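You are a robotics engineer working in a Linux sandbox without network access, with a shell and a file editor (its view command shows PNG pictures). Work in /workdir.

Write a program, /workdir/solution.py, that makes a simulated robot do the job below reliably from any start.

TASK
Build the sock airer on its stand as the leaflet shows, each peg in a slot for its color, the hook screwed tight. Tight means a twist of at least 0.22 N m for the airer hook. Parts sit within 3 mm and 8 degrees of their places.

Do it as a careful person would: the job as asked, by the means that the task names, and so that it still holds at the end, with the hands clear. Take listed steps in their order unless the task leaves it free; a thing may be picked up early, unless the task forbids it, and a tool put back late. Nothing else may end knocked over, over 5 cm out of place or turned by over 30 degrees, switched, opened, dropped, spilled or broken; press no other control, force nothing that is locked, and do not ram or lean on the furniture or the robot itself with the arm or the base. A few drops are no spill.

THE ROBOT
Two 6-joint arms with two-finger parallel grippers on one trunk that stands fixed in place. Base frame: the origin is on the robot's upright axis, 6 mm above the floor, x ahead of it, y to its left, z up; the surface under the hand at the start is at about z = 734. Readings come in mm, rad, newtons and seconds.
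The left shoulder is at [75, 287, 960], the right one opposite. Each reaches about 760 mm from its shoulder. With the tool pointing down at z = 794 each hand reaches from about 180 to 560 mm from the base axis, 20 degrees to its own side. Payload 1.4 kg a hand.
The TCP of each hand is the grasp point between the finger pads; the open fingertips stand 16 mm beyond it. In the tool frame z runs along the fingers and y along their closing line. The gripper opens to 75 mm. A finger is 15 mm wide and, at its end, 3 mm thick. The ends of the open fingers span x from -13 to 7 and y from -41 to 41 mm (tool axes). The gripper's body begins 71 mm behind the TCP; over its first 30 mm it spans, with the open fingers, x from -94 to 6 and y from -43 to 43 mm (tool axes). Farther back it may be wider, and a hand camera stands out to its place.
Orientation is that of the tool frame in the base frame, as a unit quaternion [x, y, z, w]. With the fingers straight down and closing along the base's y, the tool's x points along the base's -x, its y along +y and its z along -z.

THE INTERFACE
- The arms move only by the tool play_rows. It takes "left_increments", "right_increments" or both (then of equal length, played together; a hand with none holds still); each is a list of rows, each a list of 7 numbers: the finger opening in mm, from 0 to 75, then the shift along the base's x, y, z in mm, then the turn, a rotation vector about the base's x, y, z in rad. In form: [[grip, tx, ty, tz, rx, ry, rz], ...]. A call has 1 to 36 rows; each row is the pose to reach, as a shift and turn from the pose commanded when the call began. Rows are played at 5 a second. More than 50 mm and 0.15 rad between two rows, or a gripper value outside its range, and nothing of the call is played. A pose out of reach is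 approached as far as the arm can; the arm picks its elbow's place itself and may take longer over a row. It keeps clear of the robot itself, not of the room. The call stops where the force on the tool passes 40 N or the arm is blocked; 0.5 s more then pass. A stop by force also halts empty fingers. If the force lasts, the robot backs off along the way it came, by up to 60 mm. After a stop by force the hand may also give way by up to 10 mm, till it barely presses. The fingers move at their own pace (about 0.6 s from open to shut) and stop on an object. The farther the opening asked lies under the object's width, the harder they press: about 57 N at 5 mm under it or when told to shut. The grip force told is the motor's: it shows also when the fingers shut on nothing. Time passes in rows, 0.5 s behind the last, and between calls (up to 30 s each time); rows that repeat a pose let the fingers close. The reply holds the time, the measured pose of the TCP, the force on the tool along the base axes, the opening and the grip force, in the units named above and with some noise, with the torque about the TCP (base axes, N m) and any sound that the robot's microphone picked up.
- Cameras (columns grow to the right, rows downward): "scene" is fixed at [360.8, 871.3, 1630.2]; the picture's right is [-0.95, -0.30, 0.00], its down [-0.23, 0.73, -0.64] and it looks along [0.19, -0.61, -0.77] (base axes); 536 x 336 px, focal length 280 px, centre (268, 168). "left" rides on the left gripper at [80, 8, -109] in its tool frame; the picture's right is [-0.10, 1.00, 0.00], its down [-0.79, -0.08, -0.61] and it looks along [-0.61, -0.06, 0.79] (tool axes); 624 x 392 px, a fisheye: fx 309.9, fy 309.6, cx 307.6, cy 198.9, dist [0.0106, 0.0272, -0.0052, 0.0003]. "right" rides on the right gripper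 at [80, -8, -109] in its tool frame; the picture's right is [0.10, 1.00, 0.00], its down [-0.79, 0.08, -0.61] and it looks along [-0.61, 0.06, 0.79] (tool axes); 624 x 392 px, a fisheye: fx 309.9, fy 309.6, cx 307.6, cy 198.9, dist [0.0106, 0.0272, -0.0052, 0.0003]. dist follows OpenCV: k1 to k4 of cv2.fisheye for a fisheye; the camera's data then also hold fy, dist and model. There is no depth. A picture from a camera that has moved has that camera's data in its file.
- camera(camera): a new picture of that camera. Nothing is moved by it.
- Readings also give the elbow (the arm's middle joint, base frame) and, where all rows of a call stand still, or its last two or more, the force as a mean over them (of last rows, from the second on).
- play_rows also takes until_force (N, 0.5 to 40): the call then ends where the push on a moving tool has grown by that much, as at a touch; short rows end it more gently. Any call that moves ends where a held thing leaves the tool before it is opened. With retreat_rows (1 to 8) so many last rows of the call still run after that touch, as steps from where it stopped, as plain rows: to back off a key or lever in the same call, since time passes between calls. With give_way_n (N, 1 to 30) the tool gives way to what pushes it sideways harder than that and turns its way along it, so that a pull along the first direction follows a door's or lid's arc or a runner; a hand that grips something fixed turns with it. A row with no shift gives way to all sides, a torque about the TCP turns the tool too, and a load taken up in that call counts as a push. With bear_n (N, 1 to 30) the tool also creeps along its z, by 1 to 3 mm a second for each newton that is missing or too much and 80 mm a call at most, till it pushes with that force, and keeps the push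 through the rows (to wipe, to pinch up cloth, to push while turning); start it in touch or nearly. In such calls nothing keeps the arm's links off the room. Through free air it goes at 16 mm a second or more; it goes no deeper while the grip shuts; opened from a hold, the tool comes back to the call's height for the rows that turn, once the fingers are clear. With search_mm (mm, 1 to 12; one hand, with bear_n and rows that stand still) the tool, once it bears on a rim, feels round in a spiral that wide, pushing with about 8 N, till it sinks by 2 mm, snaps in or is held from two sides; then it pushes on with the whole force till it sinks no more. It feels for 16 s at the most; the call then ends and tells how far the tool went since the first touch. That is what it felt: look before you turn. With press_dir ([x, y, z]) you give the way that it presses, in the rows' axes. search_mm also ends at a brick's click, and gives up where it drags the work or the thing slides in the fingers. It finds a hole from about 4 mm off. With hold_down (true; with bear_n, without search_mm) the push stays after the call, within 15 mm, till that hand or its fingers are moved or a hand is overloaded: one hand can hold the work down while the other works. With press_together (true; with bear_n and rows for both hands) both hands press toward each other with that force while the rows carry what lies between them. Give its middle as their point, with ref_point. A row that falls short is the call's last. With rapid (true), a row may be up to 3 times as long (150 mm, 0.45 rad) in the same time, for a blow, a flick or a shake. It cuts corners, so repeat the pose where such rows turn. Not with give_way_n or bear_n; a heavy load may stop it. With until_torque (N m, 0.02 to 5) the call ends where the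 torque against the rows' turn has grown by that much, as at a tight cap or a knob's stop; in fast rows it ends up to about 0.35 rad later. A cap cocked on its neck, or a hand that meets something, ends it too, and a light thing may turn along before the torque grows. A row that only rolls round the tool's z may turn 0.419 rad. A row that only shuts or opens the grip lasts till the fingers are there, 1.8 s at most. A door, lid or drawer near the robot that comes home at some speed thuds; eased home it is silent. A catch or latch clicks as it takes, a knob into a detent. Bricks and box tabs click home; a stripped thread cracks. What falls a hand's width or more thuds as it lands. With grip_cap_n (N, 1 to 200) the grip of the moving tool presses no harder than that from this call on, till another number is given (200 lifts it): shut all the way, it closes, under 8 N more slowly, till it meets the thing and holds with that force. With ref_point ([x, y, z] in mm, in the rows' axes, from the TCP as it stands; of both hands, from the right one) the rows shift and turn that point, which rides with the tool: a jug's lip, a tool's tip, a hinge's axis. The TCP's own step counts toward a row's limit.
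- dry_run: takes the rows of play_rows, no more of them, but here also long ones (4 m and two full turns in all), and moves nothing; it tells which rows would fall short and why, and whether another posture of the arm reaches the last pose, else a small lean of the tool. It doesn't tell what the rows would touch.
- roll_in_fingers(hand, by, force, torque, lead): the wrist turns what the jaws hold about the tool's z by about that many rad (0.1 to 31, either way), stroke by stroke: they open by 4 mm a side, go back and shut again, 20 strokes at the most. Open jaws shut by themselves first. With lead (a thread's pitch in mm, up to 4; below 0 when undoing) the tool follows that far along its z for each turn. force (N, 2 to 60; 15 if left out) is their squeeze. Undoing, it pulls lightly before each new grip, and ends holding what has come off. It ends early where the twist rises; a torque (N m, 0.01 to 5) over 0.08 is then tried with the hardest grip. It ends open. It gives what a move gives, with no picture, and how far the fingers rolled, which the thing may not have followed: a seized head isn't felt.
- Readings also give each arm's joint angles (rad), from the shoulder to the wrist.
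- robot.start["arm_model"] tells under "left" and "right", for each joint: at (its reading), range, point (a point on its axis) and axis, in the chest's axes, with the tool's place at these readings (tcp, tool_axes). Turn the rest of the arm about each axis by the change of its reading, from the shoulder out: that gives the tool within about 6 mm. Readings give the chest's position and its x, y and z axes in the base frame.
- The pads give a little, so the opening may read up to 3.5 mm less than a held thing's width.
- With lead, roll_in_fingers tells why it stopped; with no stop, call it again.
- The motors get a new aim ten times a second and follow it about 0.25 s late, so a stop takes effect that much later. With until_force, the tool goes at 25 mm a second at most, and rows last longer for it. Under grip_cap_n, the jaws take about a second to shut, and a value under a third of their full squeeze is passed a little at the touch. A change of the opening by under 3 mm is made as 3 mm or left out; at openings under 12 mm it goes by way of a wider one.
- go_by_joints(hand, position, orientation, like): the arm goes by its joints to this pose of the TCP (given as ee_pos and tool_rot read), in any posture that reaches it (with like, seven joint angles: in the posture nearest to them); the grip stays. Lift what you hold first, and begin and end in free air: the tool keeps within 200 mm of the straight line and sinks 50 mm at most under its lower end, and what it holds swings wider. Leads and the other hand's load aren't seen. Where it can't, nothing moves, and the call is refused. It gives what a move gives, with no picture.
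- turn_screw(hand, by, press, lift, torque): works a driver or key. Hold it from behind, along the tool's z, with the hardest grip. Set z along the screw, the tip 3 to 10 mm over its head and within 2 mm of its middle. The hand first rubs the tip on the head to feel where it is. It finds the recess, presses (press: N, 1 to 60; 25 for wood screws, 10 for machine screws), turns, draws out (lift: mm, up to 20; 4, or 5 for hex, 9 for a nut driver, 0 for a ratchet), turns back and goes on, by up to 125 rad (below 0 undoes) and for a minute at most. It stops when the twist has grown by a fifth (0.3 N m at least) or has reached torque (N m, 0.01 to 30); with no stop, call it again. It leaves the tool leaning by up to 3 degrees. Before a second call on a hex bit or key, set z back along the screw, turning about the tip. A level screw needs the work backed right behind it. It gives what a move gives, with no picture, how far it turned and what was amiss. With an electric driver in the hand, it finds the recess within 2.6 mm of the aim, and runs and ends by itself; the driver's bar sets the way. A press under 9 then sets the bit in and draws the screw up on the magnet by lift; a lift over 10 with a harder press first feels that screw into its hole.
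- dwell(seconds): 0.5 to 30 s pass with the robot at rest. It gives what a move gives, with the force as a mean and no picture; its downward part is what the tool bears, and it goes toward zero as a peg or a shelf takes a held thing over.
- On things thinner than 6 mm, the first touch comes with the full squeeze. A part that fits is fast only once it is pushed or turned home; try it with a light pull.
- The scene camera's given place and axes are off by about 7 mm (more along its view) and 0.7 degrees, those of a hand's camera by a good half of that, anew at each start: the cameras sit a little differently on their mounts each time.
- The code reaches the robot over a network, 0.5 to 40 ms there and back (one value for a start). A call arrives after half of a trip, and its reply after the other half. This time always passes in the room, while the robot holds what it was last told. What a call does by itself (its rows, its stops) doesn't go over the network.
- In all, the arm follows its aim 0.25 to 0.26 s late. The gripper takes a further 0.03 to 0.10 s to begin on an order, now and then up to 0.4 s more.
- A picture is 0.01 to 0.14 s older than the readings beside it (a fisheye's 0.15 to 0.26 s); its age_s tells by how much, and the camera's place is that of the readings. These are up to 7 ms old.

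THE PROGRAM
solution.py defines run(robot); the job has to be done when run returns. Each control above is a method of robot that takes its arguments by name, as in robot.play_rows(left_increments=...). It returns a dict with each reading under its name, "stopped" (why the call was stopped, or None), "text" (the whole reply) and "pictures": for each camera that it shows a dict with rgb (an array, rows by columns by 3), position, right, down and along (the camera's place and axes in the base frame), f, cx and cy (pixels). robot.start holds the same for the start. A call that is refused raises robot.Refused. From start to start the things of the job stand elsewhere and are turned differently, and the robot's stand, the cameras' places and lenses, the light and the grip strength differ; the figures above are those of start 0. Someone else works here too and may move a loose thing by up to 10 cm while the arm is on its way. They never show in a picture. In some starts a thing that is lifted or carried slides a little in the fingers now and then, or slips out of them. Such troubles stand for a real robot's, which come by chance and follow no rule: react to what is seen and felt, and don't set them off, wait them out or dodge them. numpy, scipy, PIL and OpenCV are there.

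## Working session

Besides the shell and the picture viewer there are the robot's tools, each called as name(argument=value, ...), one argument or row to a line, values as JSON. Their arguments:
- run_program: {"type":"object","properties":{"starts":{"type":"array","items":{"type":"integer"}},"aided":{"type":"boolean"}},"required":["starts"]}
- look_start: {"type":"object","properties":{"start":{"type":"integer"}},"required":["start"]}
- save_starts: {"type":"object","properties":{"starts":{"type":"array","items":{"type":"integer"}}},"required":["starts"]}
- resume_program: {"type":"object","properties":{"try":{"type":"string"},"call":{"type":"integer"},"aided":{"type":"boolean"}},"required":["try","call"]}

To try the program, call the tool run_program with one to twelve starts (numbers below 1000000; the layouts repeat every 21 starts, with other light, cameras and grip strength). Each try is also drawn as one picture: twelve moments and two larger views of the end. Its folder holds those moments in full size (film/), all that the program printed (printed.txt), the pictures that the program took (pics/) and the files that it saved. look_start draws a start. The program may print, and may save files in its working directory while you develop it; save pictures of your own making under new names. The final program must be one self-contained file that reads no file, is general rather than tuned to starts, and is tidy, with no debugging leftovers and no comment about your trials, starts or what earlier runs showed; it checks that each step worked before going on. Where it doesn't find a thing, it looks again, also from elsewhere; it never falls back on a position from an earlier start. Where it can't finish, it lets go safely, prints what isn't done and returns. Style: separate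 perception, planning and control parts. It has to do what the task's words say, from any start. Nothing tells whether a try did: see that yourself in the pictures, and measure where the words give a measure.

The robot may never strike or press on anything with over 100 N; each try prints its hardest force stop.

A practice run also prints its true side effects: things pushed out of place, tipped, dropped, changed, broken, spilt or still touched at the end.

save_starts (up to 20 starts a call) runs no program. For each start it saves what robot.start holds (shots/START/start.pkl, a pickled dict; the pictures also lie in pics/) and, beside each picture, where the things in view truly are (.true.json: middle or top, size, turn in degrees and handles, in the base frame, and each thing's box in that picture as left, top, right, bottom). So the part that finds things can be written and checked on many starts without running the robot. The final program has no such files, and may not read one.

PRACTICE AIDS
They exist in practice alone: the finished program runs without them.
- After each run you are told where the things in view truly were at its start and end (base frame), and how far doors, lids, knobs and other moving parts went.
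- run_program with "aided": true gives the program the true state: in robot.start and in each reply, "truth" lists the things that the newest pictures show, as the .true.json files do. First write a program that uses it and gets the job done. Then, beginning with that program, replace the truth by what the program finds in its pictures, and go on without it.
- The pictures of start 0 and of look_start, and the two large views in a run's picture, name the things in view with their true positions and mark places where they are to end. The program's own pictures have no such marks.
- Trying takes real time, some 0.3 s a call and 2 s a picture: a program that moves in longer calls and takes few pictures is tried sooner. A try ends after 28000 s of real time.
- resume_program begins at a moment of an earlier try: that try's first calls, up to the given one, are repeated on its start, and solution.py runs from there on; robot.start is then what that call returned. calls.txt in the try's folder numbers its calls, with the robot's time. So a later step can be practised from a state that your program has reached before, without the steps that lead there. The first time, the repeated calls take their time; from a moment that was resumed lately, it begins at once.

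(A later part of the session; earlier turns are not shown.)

```bash
cd /workdir && cat src/d_pictures.py src/e_world.py
```

```text
# =============================================================================
# Perception 1: pictures, and the edges in them that a model of the scene predicts.
# =============================================================================

# Colours of top faces against a white table, by material.
COLOURS = np.array([(1.0, 1.0, 1.0), (0.98, 0.84, 0.52), (0.56, 0.37, 0.24), (0.40, 0.41, 0.47), (0.7, 0.7, 0.7),
                    (1.0, 0.88, 0.33), (0.26, 0.45, 0.80), (0.76, 0.22, 0.18), (0.36, 0.68, 0.43)])
GAMMA = 1.7
SIDE_SHADE = 0.68
LIGHTNESS_WEIGHT = 0.55


def features(rgb):
    """Log lightness, yellowness and redness."""
    r, g, b = np.moveaxis(np.maximum(rgb, 0) + 0.05, -1, 0)
    return np.stack([LIGHTNESS_WEIGHT * np.log((r + g + b) / 3), np.log((r + g) / (2 * b)), np.log(r / g)], -1)


class Lens:
    def __init__(self, data):
        self.f = np.array([data['f'], data.get('fy', data['f'])])
        self.centre = np.array([data['cx'], data['cy']])
        self.k = np.array(data['dist'])
        self.size = np.array(data['rgb'].shape[1::-1])

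    def bend(self, t):
        k, t2 = self.k, t * t
        return (t * (1 + t2 * (k[0] + t2 * (k[1] + t2 * (k[2] + t2 * k[3])))),
                1 + t2 * (3 * k[0] + t2 * (5 * k[1] + t2 * (7 * k[2] + 9 * t2 * k[3]))))

    def project(self, p):
        r = np.hypot(p[..., 0], p[..., 1]) + 1e-9
        return self.centre + self.f * p[..., :2] * (self.bend(np.arctan2(r, p[..., 2]))[0] / r)[..., None]

    def jacobian(self, p):
        """Pixels per mm along the camera's axes: (n, 2, 3)."""
        return np.stack([self.project(p + 0.05 * e) - self.project(p - 0.05 * e) for e in np.eye(3)], -1) * 10

    def rays(self, uv):
        xy = (np.asarray(uv, float) - self.centre) / self.f
        r = np.linalg.norm(xy, axis=-1) + 1e-9
        t = r.copy()
        for _ in range(5):
            value, slope = self.bend(t)
            t = t - (value - r) / slope
        return np.concatenate([xy * (np.sin(t) / r)[..., None], np.cos(t)[..., None]], -1)


def cast(solids, origin, rays):
    """First hits of rays on (shape, pose, scale) solids: distance, material, how far the face looks up."""
    depth = np.full(len(rays), np.inf)
    material = np.full(len(rays), TABLE)
    up = np.ones(len(rays))
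    for shape, t, scale in solids:
        o = (origin - t[:3, 3]) @ t[:3, :3] / scale
        d = rays @ t[:3, :3] / scale + 1e-12
        a, b = (shape.low - o) / d, (shape.high - o) / d
        near = np.flatnonzero(np.maximum(np.minimum(a, b).max(1), 0) < np.maximum(a, b).min(1))
        if not len(near):
            continue
        normals = shape.planes[..., :3]
        rate = np.einsum('skc,nc->nsk', normals, d[near]) + 1e-12
        crossing = -(normals @ o + shape.planes[..., 3]) / rate
        entries = np.where(rate < 0, crossing, -np.inf)
        enter = entries.max(2)
        enter[(enter > np.where(rate > 0, crossing, np.inf).min(2)) | (enter < 0)] = np.inf
        rows, piece = np.arange(len(near)), enter.argmin(1)
        closer = enter[rows, piece] < depth[near]
        rows, piece, near = rows[closer], piece[closer], near[closer]
        depth[near], material[near] = enter[rows, piece], shape.material[piece]
        up[near] = np.abs(normals[piece, entries[rows, piece].argmax(1)] @ t[2, :3])
    return depth, material, up


@dataclass
class Edges:
    """Edge samples of one body in one picture. Point and tangent are in the body's frame."""
    point: np.ndarray
    tangent: np.ndarray
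    pixel: np.ndarray
    normal: np.ndarray
    rounding: np.ndarray
    contrast: np.ndarray

    def pick(self, keep):
        return Edges(*(values[keep] for values in vars(self).values()))


class Picture:
    def __init__(self, data, mount, gap):
        self.lens = Lens(data)
        rgb = data['rgb'].astype(np.float32)
        self.mask_gripper(mount, gap)
        some = rgb[::4, ::4][self.free[::4, ::4]]
        paleness = some.min(1)
        low, high = np.percentile(paleness, (65, 95))
        self.rgb = rgb / np.median(some[(paleness >= low) & (paleness <= high)], axis=0).astype(np.float32)
        self.light = self.rgb ** GAMMA
        self.features = features(cv2.GaussianBlur(self.rgb, (0, 0), 0.6)).astype(np.float32)

    def mask_gripper(self, mount, gap, margin=2):
        width, height = self.lens.size
        hidden = np.zeros((height, width), np.uint8)
        rail = self.lens.project(apply(inv(mount), np.linspace((8, -64, -59), (8, 64, -59), 12)))
        outlines = [self.lens.project(apply(inv(mount), finger_outline(side, gap))) for side in (-1, 1)]
        for outline in outlines + [np.r_[rail, [(rail[-1, 0], height), (rail[0, 0], height)]]]:
            cv2.fillPoly(hidden, [outline.round().astype(np.int32)], 1)
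        v, u = np.mgrid[:height, :width]
        in_lens = np.hypot(u - self.lens.centre[0], v - self.lens.centre[1]) < 1.12 * self.lens.f[0]
        self.free = in_lens & (cv2.dilate(hidden, np.ones((2 * margin + 1,) * 2, np.uint8)) == 0)

    def is_free(self, uv):
        inside = np.all((uv > 2) & (uv < self.lens.size - 3), axis=-1)
        u, v = np.moveaxis(np.where(inside[..., None], uv, 0).round().astype(int), -1, 0)
        return inside & self.free[v, u]

    @staticmethod
    def sample(image, uv):
        return cv2.remap(image, uv.astype(np.float32), None, cv2.INTER_LINEAR, borderMode=cv2.BORDER_REPLICATE)

    def predict_edges(self, camera, solid, solids):
        """The edges of a body that show from this camera pose, with the contrast to expect across them."""
        shape, t, scale = solid
        e = shape.edges
        to_camera = inv(camera) @ t
        p = apply(to_camera, e[:, :3] * scale)
        tangent, face_a, face_b = (e[:, k:k + 3] @ to_camera[:3, :3].T for k in (3, 6, 9))
        view = unit(p)
        front_a, front_b = -(face_a * view).sum(1), -(face_b * view).sum(1)
        is_hole, radius = e[:, 12] < 0, np.maximum(e[:, 12], 0)
        crease = (front_a > 0) & (front_b > 0)
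        keep = np.where(is_hole, front_a > 0.25, np.maximum(front_a, front_b) > 0.02) & ~(crease & (radius > 0))
        keep &= (view[:, 2] > 0.3) & (np.abs((tangent * view).sum(1)) < 0.97) & self.is_free(self.lens.project(p))
        index = np.flatnonzero(keep)
        p, tangent, face_a, face_b, view, is_hole, radius = (
            v[index] for v in (p, tangent, face_a, face_b, view, is_hole, radius))
        across = unit(np.cross(tangent, view))
        across *= np.where((across * (face_a + face_b)).sum(1) < 0, -1, 1)[:, None]
        jacobian = self.lens.jacobian(p)
        along = unit(np.einsum('nij,nj->ni', jacobian, tangent))
        normal = np.c_[-along[:, 1], along[:, 0]]
        gain = np.einsum('ni,nij,nj->n', normal, jacobian, across)
        normal *= np.sign(gain)[:, None]
        rounding = np.abs(gain) * radius * scale
        pixel = self.lens.project(p) + normal * rounding[:, None]

        distance = np.linalg.norm(p, axis=1)
        offsets = np.stack([-1.6 - 0.5 * rounding, 1.6 + 0.5 * rounding, 0 * rounding - 0.05], 1)
        rays = self.lens.rays(pixel[:, None] + offsets[..., None] * normal[:, None]).reshape(-1, 3)
        depth, material, up = (v.reshape(-1, 3) for v in cast(solids, camera[:3, 3], rays @ camera[:3, :3].T))
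        colour = COLOURS[material[:, :2]] * (SIDE_SHADE + (1 - SIDE_SHADE) * up[:, :2])[..., None]
        contrast = features(colour[:, 1]) - features(colour[:, 0])
        inward = np.sign(np.einsum('ni,nij,nj->n', normal, jacobian, face_b))
        contrast[is_hole] = np.outer(inward[is_hole], (-0.4, 0, 0))
        seen = (depth[:, 2] > distance - 2.5 - 3 * radius) & (depth[:, :2].min(1) > distance - 14)
        seen &= (material[:, :2] != STEEL).all(1) & (material[:, :2] == e[index, 13:14]).any(1)
        seen &= np.linalg.norm(contrast, axis=1) > 0.1
        return Edges(e[index, :3], e[index, 3:6], pixel, normal, rounding, contrast).pick(seen)

    def find_edges(self, edges, reach):
        """Moves each predicted edge onto the best step of the expected kind within `reach` pixels."""
        if not len(edges.point):
            return edges
        steps = np.arange(-2 * int(reach + 3.5), 2 * int(reach + 3.5) + 1) / 2
        uv = edges.pixel[:, None] + steps[:, None] * edges.normal[:, None]
        size = np.linalg.norm(edges.contrast, axis=1)
        profile = np.einsum('nkc,nc->nk', self.sample(self.features, uv), edges.contrast / size[:, None])
        rise = np.zeros_like(profile)
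        rise[:, 2:-2] = (profile[:, 4:] - profile[:, :-4]) / size[:, None]
        peak = (rise >= np.roll(rise, 1, 1)) & (rise > np.roll(rise, -1, 1)) & (rise > 0.22) & (np.abs(steps) <= reach)
        score = np.where(peak & self.is_free(uv), np.minimum(rise, 0.8) * np.exp(-0.7 * (steps / reach) ** 2), 0)
        best = score.argmax(1)
        found = score.max(1) > 0
        edges, offset = edges.pick(found), steps[best[found]]
        if not len(offset):
            return edges
        near = np.arange(-4, 5) / 2
        for _ in range(2):
            rgb = self.sample(self.light, edges.pixel[:, None] + (offset[:, None] + near)[..., None] * edges.normal[:, None])
            step = rgb[:, -2:].mean(1) - rgb[:, :2].mean(1)
            slope = np.maximum(np.einsum('nkc,nc->nk', np.diff(rgb, axis=1), step), 0) ** 2 + 1e-12
            offset = offset + slope @ (near[1:] - 0.25) / slope.sum(1)
        edges.pixel = edges.pixel + offset[:, None] * edges.normal
        return edges


# =============================================================================
# Perception 2: one Kalman filter over the arms' errors, the kit's scale and every body's pose.
# =============================================================================

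PIXEL_SIGMA = 0.5
FULL_WEIGHT_EDGES = 40


def sigmas(x, y, z, roll, pitch, yaw):
    return np.array([x, y, z, roll * DEG, pitch * DEG, yaw * DEG])


@dataclass(eq=False)
class Body:
    """A thing whose pose is kept relative to its parent: the table (None), another body or an arm."""
    name: str
    shape: Shape
    block: slice
    parent: object = None
    local: np.ndarray = None
    sigma: np.ndarray = None
    last_place: np.ndarray = None

    @property
    def root(self):
        return self.parent.root if isinstance(self.parent, Body) else self


@dataclass
class Posture:
    """What an arm reads, and the way each joint last went."""
    q: np.ndarray
    last_way: np.ndarray
    gap: float


@dataclass
class View:
    arm: Arm
    posture: Posture
    picture: Picture
    support: dict = field(default_factory=dict)


class World:
    SCALE, HEIGHT = 2 * len(ERROR_SIGMA), 2 * len(ERROR_SIGMA) + 1

    def __init__(self, start, table_guess):
        n = len(ERROR_SIGMA)
        self.arms = {side: Arm(start, side) for side in HANDS}
        self.blocks = {self.arms[side]: slice(k * n, (k + 1) * n) for k, side in enumerate(HANDS)}
        self.postures, self.last_seen_from = {}, {}
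        self.bodies = []
        self.sigma = np.r_[ERROR_SIGMA, ERROR_SIGMA, 0.06, 10.0]
        self.cov = np.diag(self.sigma ** 2)
        self.set_state(np.r_[np.zeros(2 * n), 1.0, table_guess])

    def set_state(self, x):
        self.x = x
        self.scale, self.table = x[self.SCALE], x[self.HEIGHT]
        for arm, block in self.blocks.items():
            arm.errors = x[block]

    # ----- bodies

    def declare(self, name, shape):
        """A body that has no place yet."""
        body = Body(name, shape, slice(len(self.x), len(self.x) + 6))
        self.set_state(np.r_[self.x, np.zeros(6)])
        self.cov = np.pad(self.cov, (0, 6))
        return body

    def attach(self, body, parent, local, sigma):
        """Gives a body a new place, forgetting what was known of the old one."""
        body.parent, body.local, body.sigma = parent, np.array(local), sigma
        self.cov[body.block] = 0
        self.cov[:, body.block] = 0
        self.loosen(body, sigma)
        if body not in self.bodies:
            self.bodies.append(body)

    def loosen(self, body, sigma):
        self.cov[body.block, body.block] += np.diag(sigma ** 2)

    def lose(self, body):
        if body in self.bodies:
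            body.last_place = self.pose_of(body)[:3, 3]
            self.bodies.remove(body)

    def local_pose(self, body):
        d = self.x[body.block]
        return body.local @ pose(d[:3], rot(d[3:]))

    def sized(self, t):
        return pose(t[:3, 3] * self.scale, t[:3, :3])

    def tool(self, arm):
        posture = self.postures[arm]
        return arm.true_tool(posture.q, posture.last_way)

    def pose_of(self, body):
        return self.placed(body.parent, self.local_pose(body))

    def local_to(self, parent, t):
        """A pose in the world as one relative to a parent."""
        if parent is None:
            return shifted(t, -Z * self.table)
        if isinstance(parent, Arm):
            return inv(self.tool(parent)) @ t
        t = inv(self.pose_of(parent)) @ t
        return pose(t[:3, 3] / self.scale, t[:3, :3])

    def placed(self, parent, local):
        if parent is None:
            return shifted(local, Z * self.table)
        if isinstance(parent, Arm):
            return self.tool(parent) @ local
        return self.pose_of(parent) @ self.sized(local)

    def solid(self, body):
        return body.shape, self.pose_of(body), self.scale

    def camera(self, view):
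        return view.arm.true_tool(view.posture.q, view.posture.last_way) @ view.arm.mount()

    # ----- how things move with the state: rows are a twist about the world's origin, and growth

    @staticmethod
    def twist_at(point):
        return np.block([[np.eye(3), skew(point)], [np.zeros((3, 3)), np.eye(3)]])

    def arm_motion(self, arm, posture, with_mount):
        def place(errors):
            t = arm.true_tool(posture.q, posture.last_way, errors)
            return t @ arm.mount(errors) if with_mount else t

        here = place(arm.errors)
        steps = place(arm.errors + 1e-5 * np.eye(len(ERROR_SIGMA)))
        spin = steps[:, :3, :3] @ here[:3, :3].T
        motion = np.zeros((7, len(self.x)))
        motion[:6, self.blocks[arm]] = self.twist_at(here[:3, 3]) @ np.c_[
            steps[:, :3, 3] - here[:3, 3], spin[:, 2, 1], spin[:, 0, 2], spin[:, 1, 0]].T * 1e5
        return motion

    def body_motion(self, body, tool_motions):
        t = self.pose_of(body)
        if isinstance(body.parent, Body):
            motion = self.body_motion(body.parent, tool_motions)
        else:
            motion = np.zeros((7, len(self.x)))
            if body.parent is None:
                motion[2, self.HEIGHT] = 1
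            else:
                if body.parent not in tool_motions:
                    tool_motions[body.parent] = self.arm_motion(body.parent, self.postures[body.parent], False)
                motion += tool_motions[body.parent]
            motion[:3, self.SCALE], motion[6, self.SCALE] = -t[:3, 3] / self.scale, 1 / self.scale
        motion[:6, body.block] = self.twist_at(t[:3, 3]) @ np.kron(np.eye(2), t[:3, :3])
        return motion

    def relative_motions(self, view, bodies):
        camera, tools = self.arm_motion(view.arm, view.posture, True), {}
        return {body: self.body_motion(body, tools) - camera for body in bodies}

    # ----- measuring

    def arrive(self, view):
        """What an arm's error model doesn't explain changes as the arm goes elsewhere."""
        before = self.last_seen_from.get(view.arm)
        self.last_seen_from[view.arm] = view.posture.q
        if before is not None:
            distance = norm(view.posture.q - before)
            kept = math.exp(-distance / 0.6 - min(0.08, 40 * distance))
            block = np.arange(len(self.x))[self.blocks[view.arm]][DRIFT]
            self.x[block] *= kept
            self.cov[block] *= kept
            self.cov[:, block] *= kept
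            self.cov[block, block] += (1 - kept ** 2) * ERROR_SIGMA[DRIFT] ** 2

    def doubt(self, arm):
        """Allows for an error of the arm that its model doesn't foresee."""
        block = np.arange(len(self.x))[self.blocks[arm]][DRIFT]
        self.cov[block, block] += 30 * ERROR_SIGMA[DRIFT] ** 2

    def uncertainty(self, arm, q):
        """How far the tool may be from where it is thought to be in this posture."""
        motion = self.twist_at(-arm.fk(q)[:3, 3]) @ self.arm_motion(arm, Posture(q, 0, 0), False)[:6]
        return math.sqrt(np.trace(motion[:3] @ self.cov @ motion[:3].T))

    def residuals(self, view, body, edges):
        """How far found edges lie from the model's, and how that goes with the body's motion."""
        camera, lens = self.camera(view), view.picture.lens
        points = apply(self.pose_of(body), edges.point * self.scale)
        seen = apply(inv(camera), points)
        miss = ((edges.pixel - lens.project(seen)) * edges.normal).sum(1) - edges.rounding
        gain = np.einsum('ni,nij->nj', edges.normal, lens.jacobian(seen)) @ camera[:3, :3].T
        return miss, np.c_[gain, np.cross(points, gain), (points * gain).sum(1)]

    def solve(self, view, matches, prior, spreads):
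        """Moves the state to the best fit of prior and edges; returns the information in the edges."""
        motions = self.relative_motions(view, matches)
        information = np.zeros_like(self.cov)
        for spread in spreads:
            information, pull = np.zeros_like(self.cov), np.zeros(len(self.x))
            for body, edges in matches.items():
                miss, gain = self.residuals(view, body, edges)
                weight = 1 / (1 + (miss / (2 * spread)) ** 2) ** 2
                weight *= min(1, FULL_WEIGHT_EDGES / (weight.sum() + 1e-9)) / spread ** 2
                used = np.flatnonzero(np.any(motions[body], axis=0))
                rows = gain @ motions[body][:, used]
                information[np.ix_(used, used)] += rows.T @ (rows * weight[:, None])
                pull[used] += rows.T @ (weight * miss)
            self.move_to_best(prior, information, pull)
        return information

    def move_to_best(self, prior, information, pull):
        pull = pull + information @ (self.x - prior)
        self.set_state(prior + self.cov @ np.linalg.solve(np.eye(len(prior)) + information @ self.cov, pull))

    def commit(self, information):
        cov = np.linalg.solve(np.eye(len(self.x)) + self.cov @ information, self.cov)
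        self.cov = (cov + cov.T) / 2
        for body in self.bodies:
            body.local = self.local_pose(body)
            self.x[body.block] = 0

    def fit_points(self, view, body, points, pixels, spread):
        """Fits points of a body, in its own frame, to where they show."""
        n, prior = len(points), self.x.copy()
        edges = Edges(np.tile(points, (2, 1)), np.zeros((2 * n, 3)), np.tile(pixels, (2, 1)), np.repeat(np.eye(2), n, 0),
                      np.zeros(2 * n), np.zeros((2 * n, 3)))
        for factor in (30, 8, 2, 1):
            information = self.solve(view, {body: edges}, prior, [factor * spread])
        self.commit(information)

    def fit_fingers(self, view):
        """Finds how the camera sits on the gripper from the outline of the open fingers."""
        picture, arm, prior = view.picture, view.arm, self.x.copy()
        outlines = [finger_outline(side, view.posture.gap)[4:-11] for side in (-1, 1)]
        points = np.concatenate([(outline[1:] + outline[:-1]) / 2 for outline in outlines])
        steps = np.concatenate([side * np.diff(outline, axis=0) for side, outline in zip((-1, 1), outlines)])
        block = np.arange(len(prior))[self.blocks[arm]][MOUNT]
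        picture.free = np.ones_like(picture.free)
        for reach in (20, 12, 6, 3, 2):
            mount = arm.mount()
            pixel = picture.lens.project(apply(inv(mount), points))
            along = unit(picture.lens.project(apply(inv(mount), points + 0.1 * steps)) - pixel)
            edges = picture.find_edges(Edges(points, steps, pixel, along[:, ::-1] * (1, -1), np.zeros(len(points)),
                                             np.tile((0.6, 0, 0), (len(points), 1))), reach)
            seen = apply(inv(mount), edges.point)
            miss = ((edges.pixel - picture.lens.project(seen)) * edges.normal).sum(1)
            gain = -np.einsum('ni,nij->nj', edges.normal, picture.lens.jacobian(seen)) @ mount[:3, :3].T
            rows = np.zeros((len(miss), len(prior)))
            rows[:, block] = np.c_[gain, np.cross(edges.point - mount[:3, 3], gain)]
            weight = 0.2 / (1 + (miss / (reach / 2)) ** 2) ** 2
            information = rows.T @ (rows * weight[:, None])
            self.move_to_best(prior, information, rows.T @ (weight * miss))
        self.commit(information)
        picture.mask_gripper(arm.mount(), view.posture.gap)

    def fit(self, view, bodies=None, reaches=(7, 3.5, 2)):
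        """Fits the model's edges to a picture. A body that doesn't show as expected is left out."""
        bodies = list(self.bodies if bodies is None else bodies)
        prior, picture = self.x.copy(), view.picture
        while True:
            for reach in reaches:
                camera, solids = self.camera(view), {body: self.solid(body) for body in self.bodies}
                expected = {body: picture.predict_edges(camera, solids[body], solids.values()) for body in bodies}
                expected = {body: edges for body, edges in expected.items() if len(edges.point) >= 6}
                matches = {body: picture.find_edges(edges, reach) for body, edges in expected.items()}
                information = self.solve(view, matches, prior, [max(PIXEL_SIGMA, reach / k) for k in (2.5, 4, 7)])
            for body, edges in matches.items():
                view.support[body] = Support.of(expected[body], edges.pick(np.abs(self.residuals(view, body, edges)[0]) < 1.2))
            bodies = [body for body in matches if view.support[body].share > 0.4]
            if len(bodies) == len(matches):
                return self.commit(information)
            self.set_state(prior.copy())

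    def save(self):
        return self.x.copy(), self.cov.copy(), [(body, body.parent, body.local) for body in self.bodies]

    def restore(self, saved):
        x, cov, places = saved
        self.set_state(x.copy())
        self.cov = cov.copy()
        self.bodies = [body for body, _, _ in places]
        for body, parent, local in places:
            body.parent, body.local = parent, local

    def start_over(self):
        """Keeps the estimates as starting values but forgets how sure they were."""
        sigma = np.r_[self.sigma, np.zeros(len(self.x) - len(self.sigma))]
        for body in self.bodies:
            sigma[body.block] = body.sigma
        self.cov = np.diag(sigma ** 2)

    def anchor(self, body):
        """Pins the frame to the table and to a body that doesn't move."""
        information = np.zeros_like(self.cov)
        for k, sigma in ((self.HEIGHT, 0.01), (body.block.start, 0.01), (body.block.start + 1, 0.01), (body.block.start + 5, 1e-4)):
            information[k, k] = sigma ** -2
        self.commit(information)


@dataclass
class Support:
    """How many edges of a body should show in a picture, and what share of them does; also for its crosswise edges alone."""
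    count: int = 0
    share: float = 0.0
    cross_count: int = 0
    cross_share: float = 0.0

    @staticmethod
    def of(expected, found):
        cross, cross_found = (int((np.abs(edges.tangent[:, 0]) < 0.7).sum()) for edges in (expected, found))
        return Support(len(expected.point), len(found.point) / len(expected.point), cross, cross_found / max(cross, 1))

    @staticmethod
    def pooled(supports):
        count, cross = sum(s.count for s in supports), sum(s.cross_count for s in supports)
        return Support(count, sum(s.count * s.share for s in supports) / max(count, 1),
                       cross, sum(s.cross_count * s.cross_share for s in supports) / max(cross, 1))

    @property
    def good(self):
        return self.share > 0.55 and (self.cross_share > 0.45 or self.cross_count < 5)
```

```bash
cd /workdir && cat src/f_detect.py src/g_space.py
```

```text
# =============================================================================
# Perception 3: finding things of which nothing is known yet.
# =============================================================================

def colour_masks(picture):
    _, yellowness, redness = np.moveaxis(picture.features, -1, 0)
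    bright = picture.rgb.max(2) > 0.25
    masks = {YELLOW: (yellowness > 0.3) & (redness < 0.25) & (redness > -0.08),
             BLUE: (yellowness < -0.27) & (redness < -0.12),
             RED: redness > 0.42,
             GREEN: (redness < -0.25) & (yellowness > -0.15)}
    return {colour: mask & picture.free & (bright | (colour == GREEN)) for colour, mask in masks.items()}


def blobs(picture, camera, height, colours, sizes, usable=True):
    """Patches of a colour whose size, at this height, is within the given range: colour, pixel, place."""
    found, masks = [], colour_masks(picture)
    for colour in colours:
        mask = cv2.morphologyEx((masks[colour] & usable).astype(np.uint8), cv2.MORPH_OPEN, np.ones((3, 3), np.uint8))
        _, _, stats, centres = cv2.connectedComponentsWithStats(mask)
        for area, pixel in zip(stats[1:, 4], centres[1:]):
            ray = camera[:3, :3] @ picture.lens.rays(pixel)
            distance = (height - camera[2, 3]) / min(ray[2], -1e-3)
            if area >= 15 and sizes[0] < math.sqrt(area) * distance / picture.lens.f[0] < sizes[1]:
                found.append((colour, pixel, camera[:3, 3] + distance * ray))
    return found


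def find_rack(picture, camera, table):
    """Matches the pattern of peg caps. Returns the rack's pose on the table, cap centres in its frame, and their pixels."""
    caps = np.array([slot + Z * CAP[2] / 2 for slot, _ in RACK_SLOTS])
    found = blobs(picture, camera, table + caps[0, 2], PEGS, (12, 32))
    if len(found) < 7:
        return None
    model, seen = caps[:, 0] + 1j * caps[:, 1], np.array([complex(*place[:2]) for _, _, place in found])
    alike = np.array([colour for _, colour in RACK_SLOTS])[:, None] == [colour for colour, _, _ in found]
    best = (6, None)
    for (a, i), (b, j) in itertools.combinations(np.argwhere(alike), 2):
        if not 0 < abs(model[a] - model[b]) < 120:
            continue
        turn = (seen[i] - seen[j]) / (model[a] - model[b])
        if 0.75 < abs(turn) < 1.35:
            origin = seen[i] - turn * model[a]
            distance = np.where(alike, np.abs((origin + turn * model)[:, None] - seen), np.inf)
            score = np.maximum(0, 1 - (distance.min(1) / 22) ** 2).sum()
            if score > best[0]:
                best = score, (origin, turn, distance)
    if best[1] is None:
        return None
    origin, turn, distance = best[1]
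    matched = distance.min(1) < 18
    pixels = np.array([pixel for _, pixel, _ in found])[distance.argmin(1)]
    return flat_pose((origin.real, origin.imag, 0), np.angle(turn)), caps[matched], pixels[matched]


def material_odds(picture):
    """For each pixel, how much it looks like table, wood, the brown strip, the dark stand or the green knob."""
    lightness, yellowness, redness = np.moveaxis(picture.features, -1, 0)

    def within(value, low, high, soft):
        return np.clip(np.minimum(value - low, high - value) / soft + 0.5, 0, 1)

    return {TABLE: within(lightness, -0.2, 1, 0.1) * within(yellowness, -0.13, 0.13, 0.08) * within(redness, -0.07, 0.07, 0.04),
            WOOD: within(lightness, -0.42, 1, 0.1) * within(yellowness, 0.2, 1.2, 0.1) * within(redness, 0.03, 0.27, 0.05),
            BROWN: within(lightness, -0.9, -0.2, 0.1) * within(yellowness, 0.15, 1.2, 0.1) * within(redness, 0.2, 0.7, 0.08),
            DARK: within(lightness, -2, -0.3, 0.1) * within(yellowness, -0.3, 0.12, 0.08) * within(redness, -0.14, 0.1, 0.05),
            GREEN: within(yellowness, -0.15, 0.8, 0.1) * within(redness, -1.2, -0.22, 0.1)}


def silhouette(picture, camera, solids, skip=None):
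    covered = np.zeros(picture.free.shape, np.uint8)
    for shape, t, scale in solids:
        for piece, material in zip(shape.pieces, shape.material):
            if material == skip:
                continue
            points = apply(inv(camera) @ t, scale * (piece if len(piece) > 8 else (piece[:, None] + piece).reshape(-1, 3) / 2))
            if points[:, 2].min() > 0:
                cv2.fillConvexPoly(covered, cv2.convexHull((8 * picture.lens.project(points)).round().astype(np.int32)), 1, shift=3)
    return covered


@dataclass
class Sight:
    """A picture, where it was taken from, and its pixels that no known thing covers."""
    picture: Picture
    camera: np.ndarray
    usable: np.ndarray

    @staticmethod
    def of(world, view, without=()):
        camera = world.camera(view)
        covered = silhouette(view.picture, camera, [world.solid(body) for body in world.bodies if body not in without])
        return Sight(view.picture, camera, view.picture.free & (cv2.dilate(covered, np.ones((3, 3), np.uint8)) == 0))

    def pixels(self, points):
        return self.picture.lens.project(apply(inv(self.camera), points))

    def shows(self, points):
        uv = self.pixels(points)
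        free = self.picture.is_free(uv)
        u, v = np.moveaxis(np.where(free[..., None], uv, 0).round().astype(int), -1, 0)
        return free & self.usable[v, u]

    def likeness(self, solids, colour):
        """For each solid, how well its outline agrees with the patch of this colour that it lies on."""
        masks = [silhouette(self.picture, self.camera, [solid], STEEL) for solid in solids]
        x, y, w, h = cv2.boundingRect(np.bitwise_or.reduce(masks))
        window = np.s_[y:y + h, x:x + w]
        usable = self.usable[window]
        patch = colour_masks(self.picture)[colour][window] & usable
        masks = np.array([mask[window] > 0 for mask in masks]) & usable
        return ((masks & patch).sum((1, 2)) + 1) / ((masks | patch).sum((1, 2)) + 10)

    def coverage(self, solids, shape, places, scale):
        """For each place of a peg among these solids, how many more pixels of its colour it would cover than others."""
        picture, colour = self.picture, shape.material[0]
        caps = self.pixels(np.vstack([apply(t, scale * shape.pieces[0]) for t in places]))
        step = max(1, np.ptp(caps, axis=0).prod() / 2500) ** 0.5
        uv = grid(*map(np.arange, caps.min(0), caps.max(0), (step, step))).T
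        uv = uv[picture.is_free(uv)]
        if not len(uv):
            return np.zeros(len(places))
        origin, rays = self.camera[:3, 3], picture.lens.rays(uv) @ self.camera[:3, :3].T
        depth, material, _ = cast(solids, origin, rays)
        _, yellowness, redness = picture.sample(picture.features, uv[None])[0].T
        tint = {YELLOW: yellowness - 2.2 * np.abs(redness) - 0.24, BLUE: -0.5 * yellowness - 0.1, RED: 0.4 * redness - 0.19}[colour]
        votes = np.clip(tint / 0.12, -1, 1) * (material != colour) * step ** 2
        return np.array([votes @ (cast([(shape, t, scale)], origin, rays)[0] < depth) for t in places])

    def wire_contrast(self, places, scale):
        """For each pose of the hook, how much a thin line stands out where its wire would be."""
        wire = scale * np.concatenate([np.linspace(a, b, 3, endpoint=False) for a, b in zip(WIRE[:-1], WIRE[1:])])
        points = np.array([apply(t, wire) for t in places])
        across = unit(np.cross(np.gradient(points, axis=1), points - self.camera[:3, 3]))
        left, a, b, c, right = (self.picture.sample(self.picture.features, self.pixels(points + d * across))
                                for d in (-4.5, -1.1, 0, 1.1, 4.5))
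        contrast = np.mean([np.minimum(*(np.linalg.norm(v - side, axis=-1) for side in (left, right))) for v in (a, b, c)], 0)
        contrast = np.clip(contrast - 0.7 * np.linalg.norm(left - right, axis=-1), 0, 0.1)
        return (np.sqrt(contrast) * self.shows(points)).mean(1)

    def hole_contrast(self, places, scale):
        """For each pose of the hook, whether the knob's hole shows dark where it should."""
        points = np.array([apply(t, scale * np.r_[ring(2, 0, 6), ring(9, 0, 6)]) for t in places])
        lightness = self.picture.sample(self.picture.features, self.pixels(points))[..., 0]
        facing = np.array([t[:3, 2] @ unit(t[:3, 3] - self.camera[:3, 3]) for t in places])
        darkness = np.median(lightness[:, 6:], axis=1) - lightness[:, :6].min(1)
        return np.clip(darkness - 0.12, -0.12, 0.12) * np.clip(3 * facing - 0.6, 0, 1)


def resting(shape, scale, r, xy):
    """The pose on the table with this attitude and with the first piece's middle over xy."""
    points = scale * np.vstack(shape.pieces) @ r.T
    return pose(np.r_[xy - (scale * r @ shape.pieces[0].mean(0))[:2], -points[:, 2].min()], r)


def lying(shape, roll):
    """The attitude in which a thing that is rolled so lies on its first piece and on its far end, which points along x."""
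    way = np.sign(shape.pieces[-1][:, 2].mean() - shape.pieces[0][:, 2].mean())
    r = turns(1, way * (90 + np.arange(20)) * DEG) @ rot(Z * roll)
    head, tail = ((np.vstack(pieces) @ r[:, 2].T).min(0) for pieces in (shape.pieces[:1], shape.pieces[1:]))
    return r[np.abs(head - tail).argmin()]


def settled(shape, scale, local):
    """The pose on the table that a thing falls into from one that is near it."""
    r = local[:3, :3]
    if shape.material[0] in (WOOD, BROWN) or r[2, 2] > UPRIGHT:
        axis = r[:, np.abs(r[2]).argmax()]
        r = rot(unit(np.cross(axis, Z * np.sign(axis[2]))) * math.acos(min(1, abs(axis[2])))) @ r
    return resting(shape, scale, r, apply(local, scale * shape.pieces[0].mean(0))[:2])


def spots_of(sights, height, colour, sizes):
    """Places where the pictures agree on a patch of a colour, the best attested first; with each, the sights that show it best."""
    found = [(sight, place) for sight in sights for _, _, place in blobs(sight.picture, sight.camera, height, [colour], sizes, sight.usable)]

    def worth(entry):
        sight, place = entry
        away = sight.camera[:3, 3] - place
        return sight.shows(place + np.r_[ring(22, 0), ring(50, -8)]).mean() ** 2 * away[2] / norm(away) ** 2

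    while found:
        places = np.array([place for _, place in found])
        near = np.linalg.norm(places[:, None] - places, axis=2) < 14
        best = near[near.sum(1).argmax()]
        yield np.median(places[best], axis=0), sorted(itertools.compress(found, best), key=worth)[::-1][:4]
        found = list(itertools.compress(found, ~best))


def hook_poses(spot, witnesses, table, scale, most=4):
    """The likeliest poses on the table, with their scores, for a hook whose knob is at this spot."""
    attitudes = [np.eye(3)] + [lying(HOOK, roll * DEG) for roll in (-110, -70, 70, 110)]
    places = [resting(HOOK, scale, rot(Z * yaw * DEG) @ r, spot[:2]) for r in attitudes for yaw in range(0, 360, 6)]
    scores = 0
    for sight, place in witnesses:
        raised = [shifted(t, np.r_[(place - spot)[:2], table]) for t in places]
        scores += (sight.likeness([(HOOK, t, scale) for t in raised], GREEN) + 2 * sight.wire_contrast(raised, scale)
                   + sight.hole_contrast(raised, scale))
    axes = np.array(places)[:, :3, 2]
    for _ in range(most):
        k = scores.argmax()
        yield scores[k] / len(witnesses), places[k]
        scores[axes @ axes[k] > 0.85] = -np.inf


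class TopView:
    """What the pictures show on a level plane, as maps of each material."""

    CELL = 2.5

    def __init__(self, sights, height, low=(-350, -750), high=(1000, 1200)):
        self.corner = np.array(low, float)
        self.size = np.ceil((high - self.corner) / self.CELL).astype(int)
        self.xy = self.corner + self.CELL * np.dstack(np.indices(self.size))
        points = np.dstack([self.xy, np.full(self.size, height)]).astype(np.float32)
        self.weight = np.zeros(self.size, np.float32)
        totals = dict.fromkeys((TABLE, WOOD, BROWN, DARK, GREEN), 0)
        for sight in sights:
            picture, camera, usable = sight.picture, sight.camera, sight.usable
            seen = apply(inv(camera), points).astype(np.float32)
            uv = picture.lens.project(seen).astype(np.float32)
            distance = np.linalg.norm(seen, axis=-1)
            steepness = (camera[2, 3] - height) / distance
            weight = cv2.remap(usable.astype(np.float32), uv, None, cv2.INTER_NEAREST) * (steepness > 0.35)
            weight *= steepness ** 4 * (400 / np.maximum(distance, 200)) ** 2
            self.weight += weight
            for material, odds in material_odds(picture).items():
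                totals[material] = totals[material] + weight * cv2.remap(odds, uv, None, cv2.INTER_LINEAR)
        self.maps = {material: total / (self.weight + 1e-6) for material, total in totals.items()}
        self.maps[None] = np.maximum(self.maps[TABLE], 0.6 * (self.weight == 0))

    def cells(self, places):
        """Places are complex numbers: x + 1j * y."""
        return tuple(np.clip(((v - c) / self.CELL).round().astype(int), 0, n - 1)
                     for v, c, n in zip((places.real, places.imag), self.corner, self.size))

    def region(self, points):
        """The cells within the hull of these points."""
        outline = cv2.convexHull(np.stack(self.cells(points[:, :2] @ (1, 1j))[::-1], 1).astype(np.int32))
        return cv2.fillConvexPoly(np.zeros(self.size, np.uint8), outline, 1) > 0

    def footprint(self, shape, t, scale, margin=0.0):
        return self.region(apply(t, scale * (np.vstack(shape.pieces)[:, None] + ring(margin, 0, 6)).reshape(-1, 3)))

    def matches(self, material, length, width, most=4):
        """Poses on the table for a rectangle of this material with bare table around it, the likeliest first."""
        along, ends, sides = np.linspace(-1, 1, 14)[:, None] * (length / 2 - 5), np.array([[-1], [1]]), np.array([-1j, 1j])
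        across = np.array([-1j, 0, 1j]) * (width / 2 - 5)
        inside, beside = (along + sides * (width / 2 - 4)).ravel(), (along + sides * (width / 2 + 8)).ravel()
        tips, beyond = (ends * (length / 2 + d) + across for d in (-5, 6))

        def scores(centres, yaws):
            def mean(kind, points):
                return self.maps[kind][self.cells(centres[:, None] + np.exp(1j * yaws)[:, None] * points)].mean(1)

            return (mean(material, inside) ** 2 * mean(None, beside) * (0.5 + 0.5 * mean(None, beyond.ravel()))
                    * (0.3 + 0.7 * mean(material, tips[0]) * mean(material, tips[1])))

        window = int(2 * width / self.CELL)
        likely = (cv2.blur(self.maps[material], (5, 5)) > 0.45) & (cv2.blur(self.maps[None], (window, window)) > 0.2)
        centres = self.xy[::2, ::2][likely[::2, ::2]] @ (1, 1j)
        yaws = np.arange(0, 180, 2.5) * DEG
        table = np.array([scores(centres, np.full(len(centres), yaw)) for yaw in yaws])
        for _ in range(most):
            if table.max(initial=0) < 0.1:
                return
            k, i = np.unravel_index(table.argmax(), table.shape)
            table[np.outer(np.abs(wrap(yaws - yaws[k], math.pi)) < 0.3, np.abs(centres - centres[i]) < 0.8 * STRIP_WIDTH)] = 0
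            dx, dy, turn = grid(np.arange(-8, 9), np.arange(-8, 9), np.arange(-8, 9) * 0.4 * DEG)
            values = scores(centres[i] + dx + 1j * dy, yaws[k] + turn)
            dx, dy, turn = (np.average(v, weights=(values / values.max()) ** 30) for v in (dx, dy, turn))
            yield flat_pose((centres[i].real + dx, centres[i].imag + dy, 0), yaws[k] + turn)

    def cover_up(self, shape, t, scale):
        """Takes a thing that has been found off the maps."""
        covered = self.footprint(shape, t, scale, 7)
        for material, values in self.maps.items():
            values[covered] = 0.6 if material is None else 0


LOOKS_LIKE = {YELLOW: [WOOD], WOOD: [YELLOW, BROWN], BROWN: [RED, YELLOW], RED: [BROWN]}


class Traces:
    """Where over the table the pictures show a shape's colour that no known thing accounts for. Finds what lies anyhow."""

    def __init__(self, world, views, shape, top, area):
        self.shape, self.scale, self.floor, self.layers = shape, world.scale, world.table, []
        self.xy = top.xy[ndimage.find_objects(area.astype(int))[0]][::2, ::2]
        material, solids = shape.material[0], [world.solid(body) for body in world.bodies]
        for view in views:
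            picture, camera = view.picture, world.camera(view)
            coloured = {**material_odds(picture), **colour_masks(picture)}[material] > 0.5
            rays = picture.lens.rays(np.dstack(np.indices(coloured.shape)[::-1])[::2, ::2]) @ camera[:3, :3].T
            depth, known, _ = (v.reshape(rays.shape[:2]) for v in cast(solids, camera[:3, 3], rays.reshape(-1, 3)))
            ground = camera[:3, 3] + rays * (camera[2, 3] - world.table) / np.maximum(-rays[..., 2:], 1e-2)
            explained = np.isin(known, [material, *LOOKS_LIKE.get(material, ())]) | np.isinf(depth) & ~area[top.cells(ground @ (1, 1j, 0))]
            explained = cv2.resize(cv2.dilate(explained.astype(np.uint8), np.ones((3, 3), np.uint8)), coloured.shape[::-1])
            votes = np.where(coloured, explained == 0, -1.5) * picture.free
            self.layers.append((picture.lens, inv(camera), cv2.GaussianBlur(votes.astype(np.float32), (0, 0), 1.5),
                                np.minimum(depth, 1e4).astype(np.float32)))

    def votes(self, points):
        """For rows of points: by how many pictures each is borne out, less those that speak against it."""
        total = 0
        for lens, to_camera, votes, depth in self.layers:
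            seen = apply(to_camera, points).astype(np.float32)
            uv = lens.project(seen).astype(np.float32)
            in_sight = np.linalg.norm(seen, axis=-1) < cv2.remap(depth, uv / 2, None, cv2.INTER_NEAREST)
            total = total + in_sight * cv2.remap(votes, uv, None, cv2.INTER_LINEAR)
        return np.where(points[..., 2] > self.floor, total, -len(self.layers))

    def clouds(self):
        """The points of each lump, the largest first."""
        points = np.array([np.dstack([self.xy, np.full(self.xy.shape[:2], self.floor + height)]) for height in range(4, 140, 5)])
        votes = np.array([self.votes(level) for level in points])
        labels, count = ndimage.label(ndimage.binary_dilation(votes > 1.3))
        labels[votes <= 1.3] = 0
        weights = np.bincount(labels.ravel(), votes.ravel(), count + 1)[1:]
        return [points[labels == k + 1] for k in np.argsort(-weights) if weights[k] > 15]

    def poses(self, cloud, most=4):
        """The poses in which the shape fills a lump best, with their scores."""
        rng, filling = np.random.default_rng(0), self.scale * self.shape.filling()
        middle = filling.mean(0)
        own, lump = (np.linalg.eigh(np.cov(points.T))[1] for points in (filling, cloud))
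        own, lump = own * np.linalg.det(own), lump * np.linalg.det(lump)
        own_spread = np.r_[6, 6, 10, np.minimum(0.5, 6 / np.linalg.norm(np.cross((filling - middle)[:, None], own.T), axis=-1).mean(0))]
        found = []
        for flip, roll in grid((0, math.pi), np.arange(4) * math.pi / 2).T:
            t, spread = pose(cloud.mean(0), lump @ rot(X * flip) @ rot(Z * roll)), own_spread
            for _ in range(14):
                steps = rng.normal(size=(100, 6)) * spread
                tried = t @ nudged(np.eye(4), steps) @ pose(-middle @ own, own.T)
                scores = self.votes(filling @ tried[:, :3, :3].transpose(0, 2, 1) + tried[:, None, :3, 3]).mean(1)
                best = steps[np.argsort(-scores)[:12]]
                t, spread = t @ nudged(np.eye(4), best.mean(0)), 0.4 * spread + 0.6 * np.sqrt((best ** 2).mean(0))
            found.append((scores.max() / len(self.layers), t @ pose(-middle @ own, own.T)))
        return sorted(found, key=lambda one: -one[0])[:most]
# =============================================================================
# Planning 1: free space, ways through it, and places to look from.
# =============================================================================

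TRUNK = pose((0, 0, 700)), np.array([172.0, 400.0, 230.0])
FAR = 60.0


def shape_balls(shape, scale):
    """Points along the edges of a shape's bounds, as balls."""
    points = []
    for lo, hi in shape.bounds:
        longest = np.argmax(hi - lo)
        points += itertools.product(*(np.linspace(lo[k], hi[k], 2 + int((hi[k] - lo[k]) / 14) * (k == longest)) for k in range(3)))
    return np.c_[np.array(points) * scale, np.zeros(len(points))]


def carried(balls, t):
    return np.c_[apply(t, balls[:, :3]), balls[:, 3]]


class Space:
    """The table and boxes on it. Solids are (shape, pose, scale); mishaps are tool poses at which a step went wrong."""

    def __init__(self, floor, solids, fixtures=(TRUNK,), mishaps=()):
        boxes = [*fixtures] + [(t @ pose(scale * (lo + hi) / 2), scale * (hi - lo) / 2)
                               for shape, t, scale in solids for lo, hi in shape.bounds]
        self.floor, self.mishaps = floor, mishaps
        self.frames, self.halves = np.array([inv(t) for t, _ in boxes]), np.array([half for _, half in boxes])

    def risk(self, tools):
        """How many mishaps there have been near each tool pose."""
        return sum((np.linalg.norm((tools - t)[..., :3, 3], axis=-1) < 45) & ((tools * t)[..., :3, :3].sum((-1, -2)) > 2.88) for t in self.mishaps)

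    def box_distances(self, points, near=slice(None)):
        frames = self.frames[near]
        local = (points @ frames[:, :3, :3].reshape(-1, 3).T).reshape(len(points), -1, 3) + frames[:, :3, 3]
        beyond = np.abs(local) - self.halves[near]
        return np.sqrt((np.maximum(beyond, 0) ** 2).sum(2)) + np.minimum(beyond.max(2), 0)

    def clearance(self, t, balls, floor=True):
        """The least distance of balls that ride with each pose from anything, up to FAR."""
        middle = (balls[:, :3].min(0) + balls[:, :3].max(0)) / 2
        size = (np.linalg.norm(balls[:, :3] - middle, axis=1) + balls[:, 3]).max()
        result = []
        for one in np.reshape(t, (-1, 4, 4)):
            points = apply(one, balls[:, :3])
            lowest = (points[:, 2] - balls[:, 3]).min()
            least = min(FAR, lowest - self.floor if floor else FAR)
            near = self.box_distances(apply(one, middle[None]))[0] < size + FAR
            if near.any():
                least = min(least, (self.box_distances(points, near).min(1) - balls[:, 3]).min())
            result.append(least)
        return np.reshape(result, np.shape(t)[:-2])


def joint_line(arm, waypoints, length=32.0, turn=0.11):
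    """Postures along straight lines in joint space, in steps of at most this length and turn; without the first."""
    path = []
    for a, b in zip(waypoints[:-1], waypoints[1:]):
        t = arm.fk(np.linspace(a, b, 9))
        spin = np.arccos(np.clip((np.einsum('nij,nij->n', t[1:, :3, :3], t[:-1, :3, :3]) - 1) / 2, -1, 1))
        steps = 8 * max(np.linalg.norm(np.diff(t[:, :3, 3], axis=0), axis=1).max() / length, spin.max() / turn)
        path.append(np.linspace(a, b, max(1, math.ceil(steps)) + 1)[1:])
    return np.concatenate(path)


def find_way(arm, start, goal, space, balls):
    """Waypoints from one posture to another that keep clear, by raising the arm as far as needed."""
    def room_at(postures):
        return np.minimum(space.clearance(arm.true_tool(postures), balls), arm.self_room(postures))

    ends = room_at(np.array([start, goal]))
    places = arm.fk(np.array([start, goal]))[:, :3, 3]

    def raised(q, height, back):
        t = arm.fk(q)
        inward = (arm.foot - t[:3, 3]) * (1, 1, 0)
        back = np.clip(norm(inward) - 340, 0, back)
        for extra in range(0, 130, 10):
            via = arm.ik(shifted(t, Z * height + unit(inward) * (back + extra)))
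            if via[2] > min(q[2], 0.55):
                break
        return np.clip(via, arm.low + 0.03, arm.high - 0.03)

    def spare(waypoints):
        path = joint_line(arm, waypoints, 16, 0.08)
        away = np.linalg.norm(arm.fk(path)[:, None, :3, 3] - places, axis=2)
        needed = np.minimum(24, (np.minimum(ends, 24) - 4 + 0.2 * away).min(1))
        room = room_at(path)
        return (room - needed).min() - 100 * (room.min() < min(3, ends.min() - 3))

    def ways_out(q):
        steps = arm.ik(shifted(arm.fk(q), np.vstack([ring(radius, 0) for radius in (30, 65, 110)])))
        return [[q, step, raised(step, space.floor + 260 - arm.fk(q)[2, 3], 0)] for step in [q, *steps[arm.slack(steps) > 0]]]

    def ways():
        yield [start, goal]
        for top, back in ((25, 0), (60, 0), (100, 20), (150, 40), (100, 110), (210, 60)):
            yield [start, *(raised(q, places[:, 2].max() + top - place[2], back) for q, place in zip((start, goal), places)), goal]
        yield max(ways_out(start), key=spare) + max(ways_out(goal), key=spare)[::-1]

    best = (-25, None)
    for waypoints in ways():
        best = max(best, (spare(waypoints), waypoints), key=lambda way: way[0])
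        if best[0] >= 0:
            break
    return best[1]


def posture_at(arm, azimuth, radius, height, pitch, roll=0.0):
    """The posture with the tool leaning outward at this place; azimuth is toward the arm's own side."""
    heading = rot(Z * arm.sign * azimuth)
    t = pose(arm.foot + heading @ (radius, 0, height), heading @ rot(-Y * pitch) @ rot(Z * roll) @ DOWN)
    return np.clip(arm.ik(t), arm.low + 0.1, arm.high - 0.1)


def viewpoints(arm, lens, point, distance, roll=None, least_elbow=0.6):
    """Postures that show a point ahead of the fingers, the steepest and nearest first."""
    rolls = np.arange(-105, 106, 35) * DEG if roll is None else [roll]
    pitch, lean, spin, away = grid(np.arange(-10, 56, 8) * DEG, np.arange(-24, 25, 12) * DEG, rolls, distance * np.array([1, 1.15, 1.35, 1.6, 2]))
    heading = math.atan2(*(point - arm.foot)[1::-1])
    r = turns(2, heading) @ turns(1, -pitch) @ turns(0, lean) @ turns(2, spin) @ DOWN
    mount = arm.mount()
    sight = r @ (mount[:3, :3] @ lens.rays(lens.centre - (0, 0.27 * lens.f[1])))
    q = arm.readings_for(poses(point - sight * away[:, None] - r @ mount[:3, 3], r))
    cost = away / distance + 2.5 * (1 + sight[:, 2]) + 0.15 * np.abs(spin) + 0.3 * np.abs(lean)
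    q = q[np.argsort(cost)]
    return q[(arm.slack(q) > 0.1) & (q[:, 2] > least_elbow) & (arm.self_room(q) > 40)]
```

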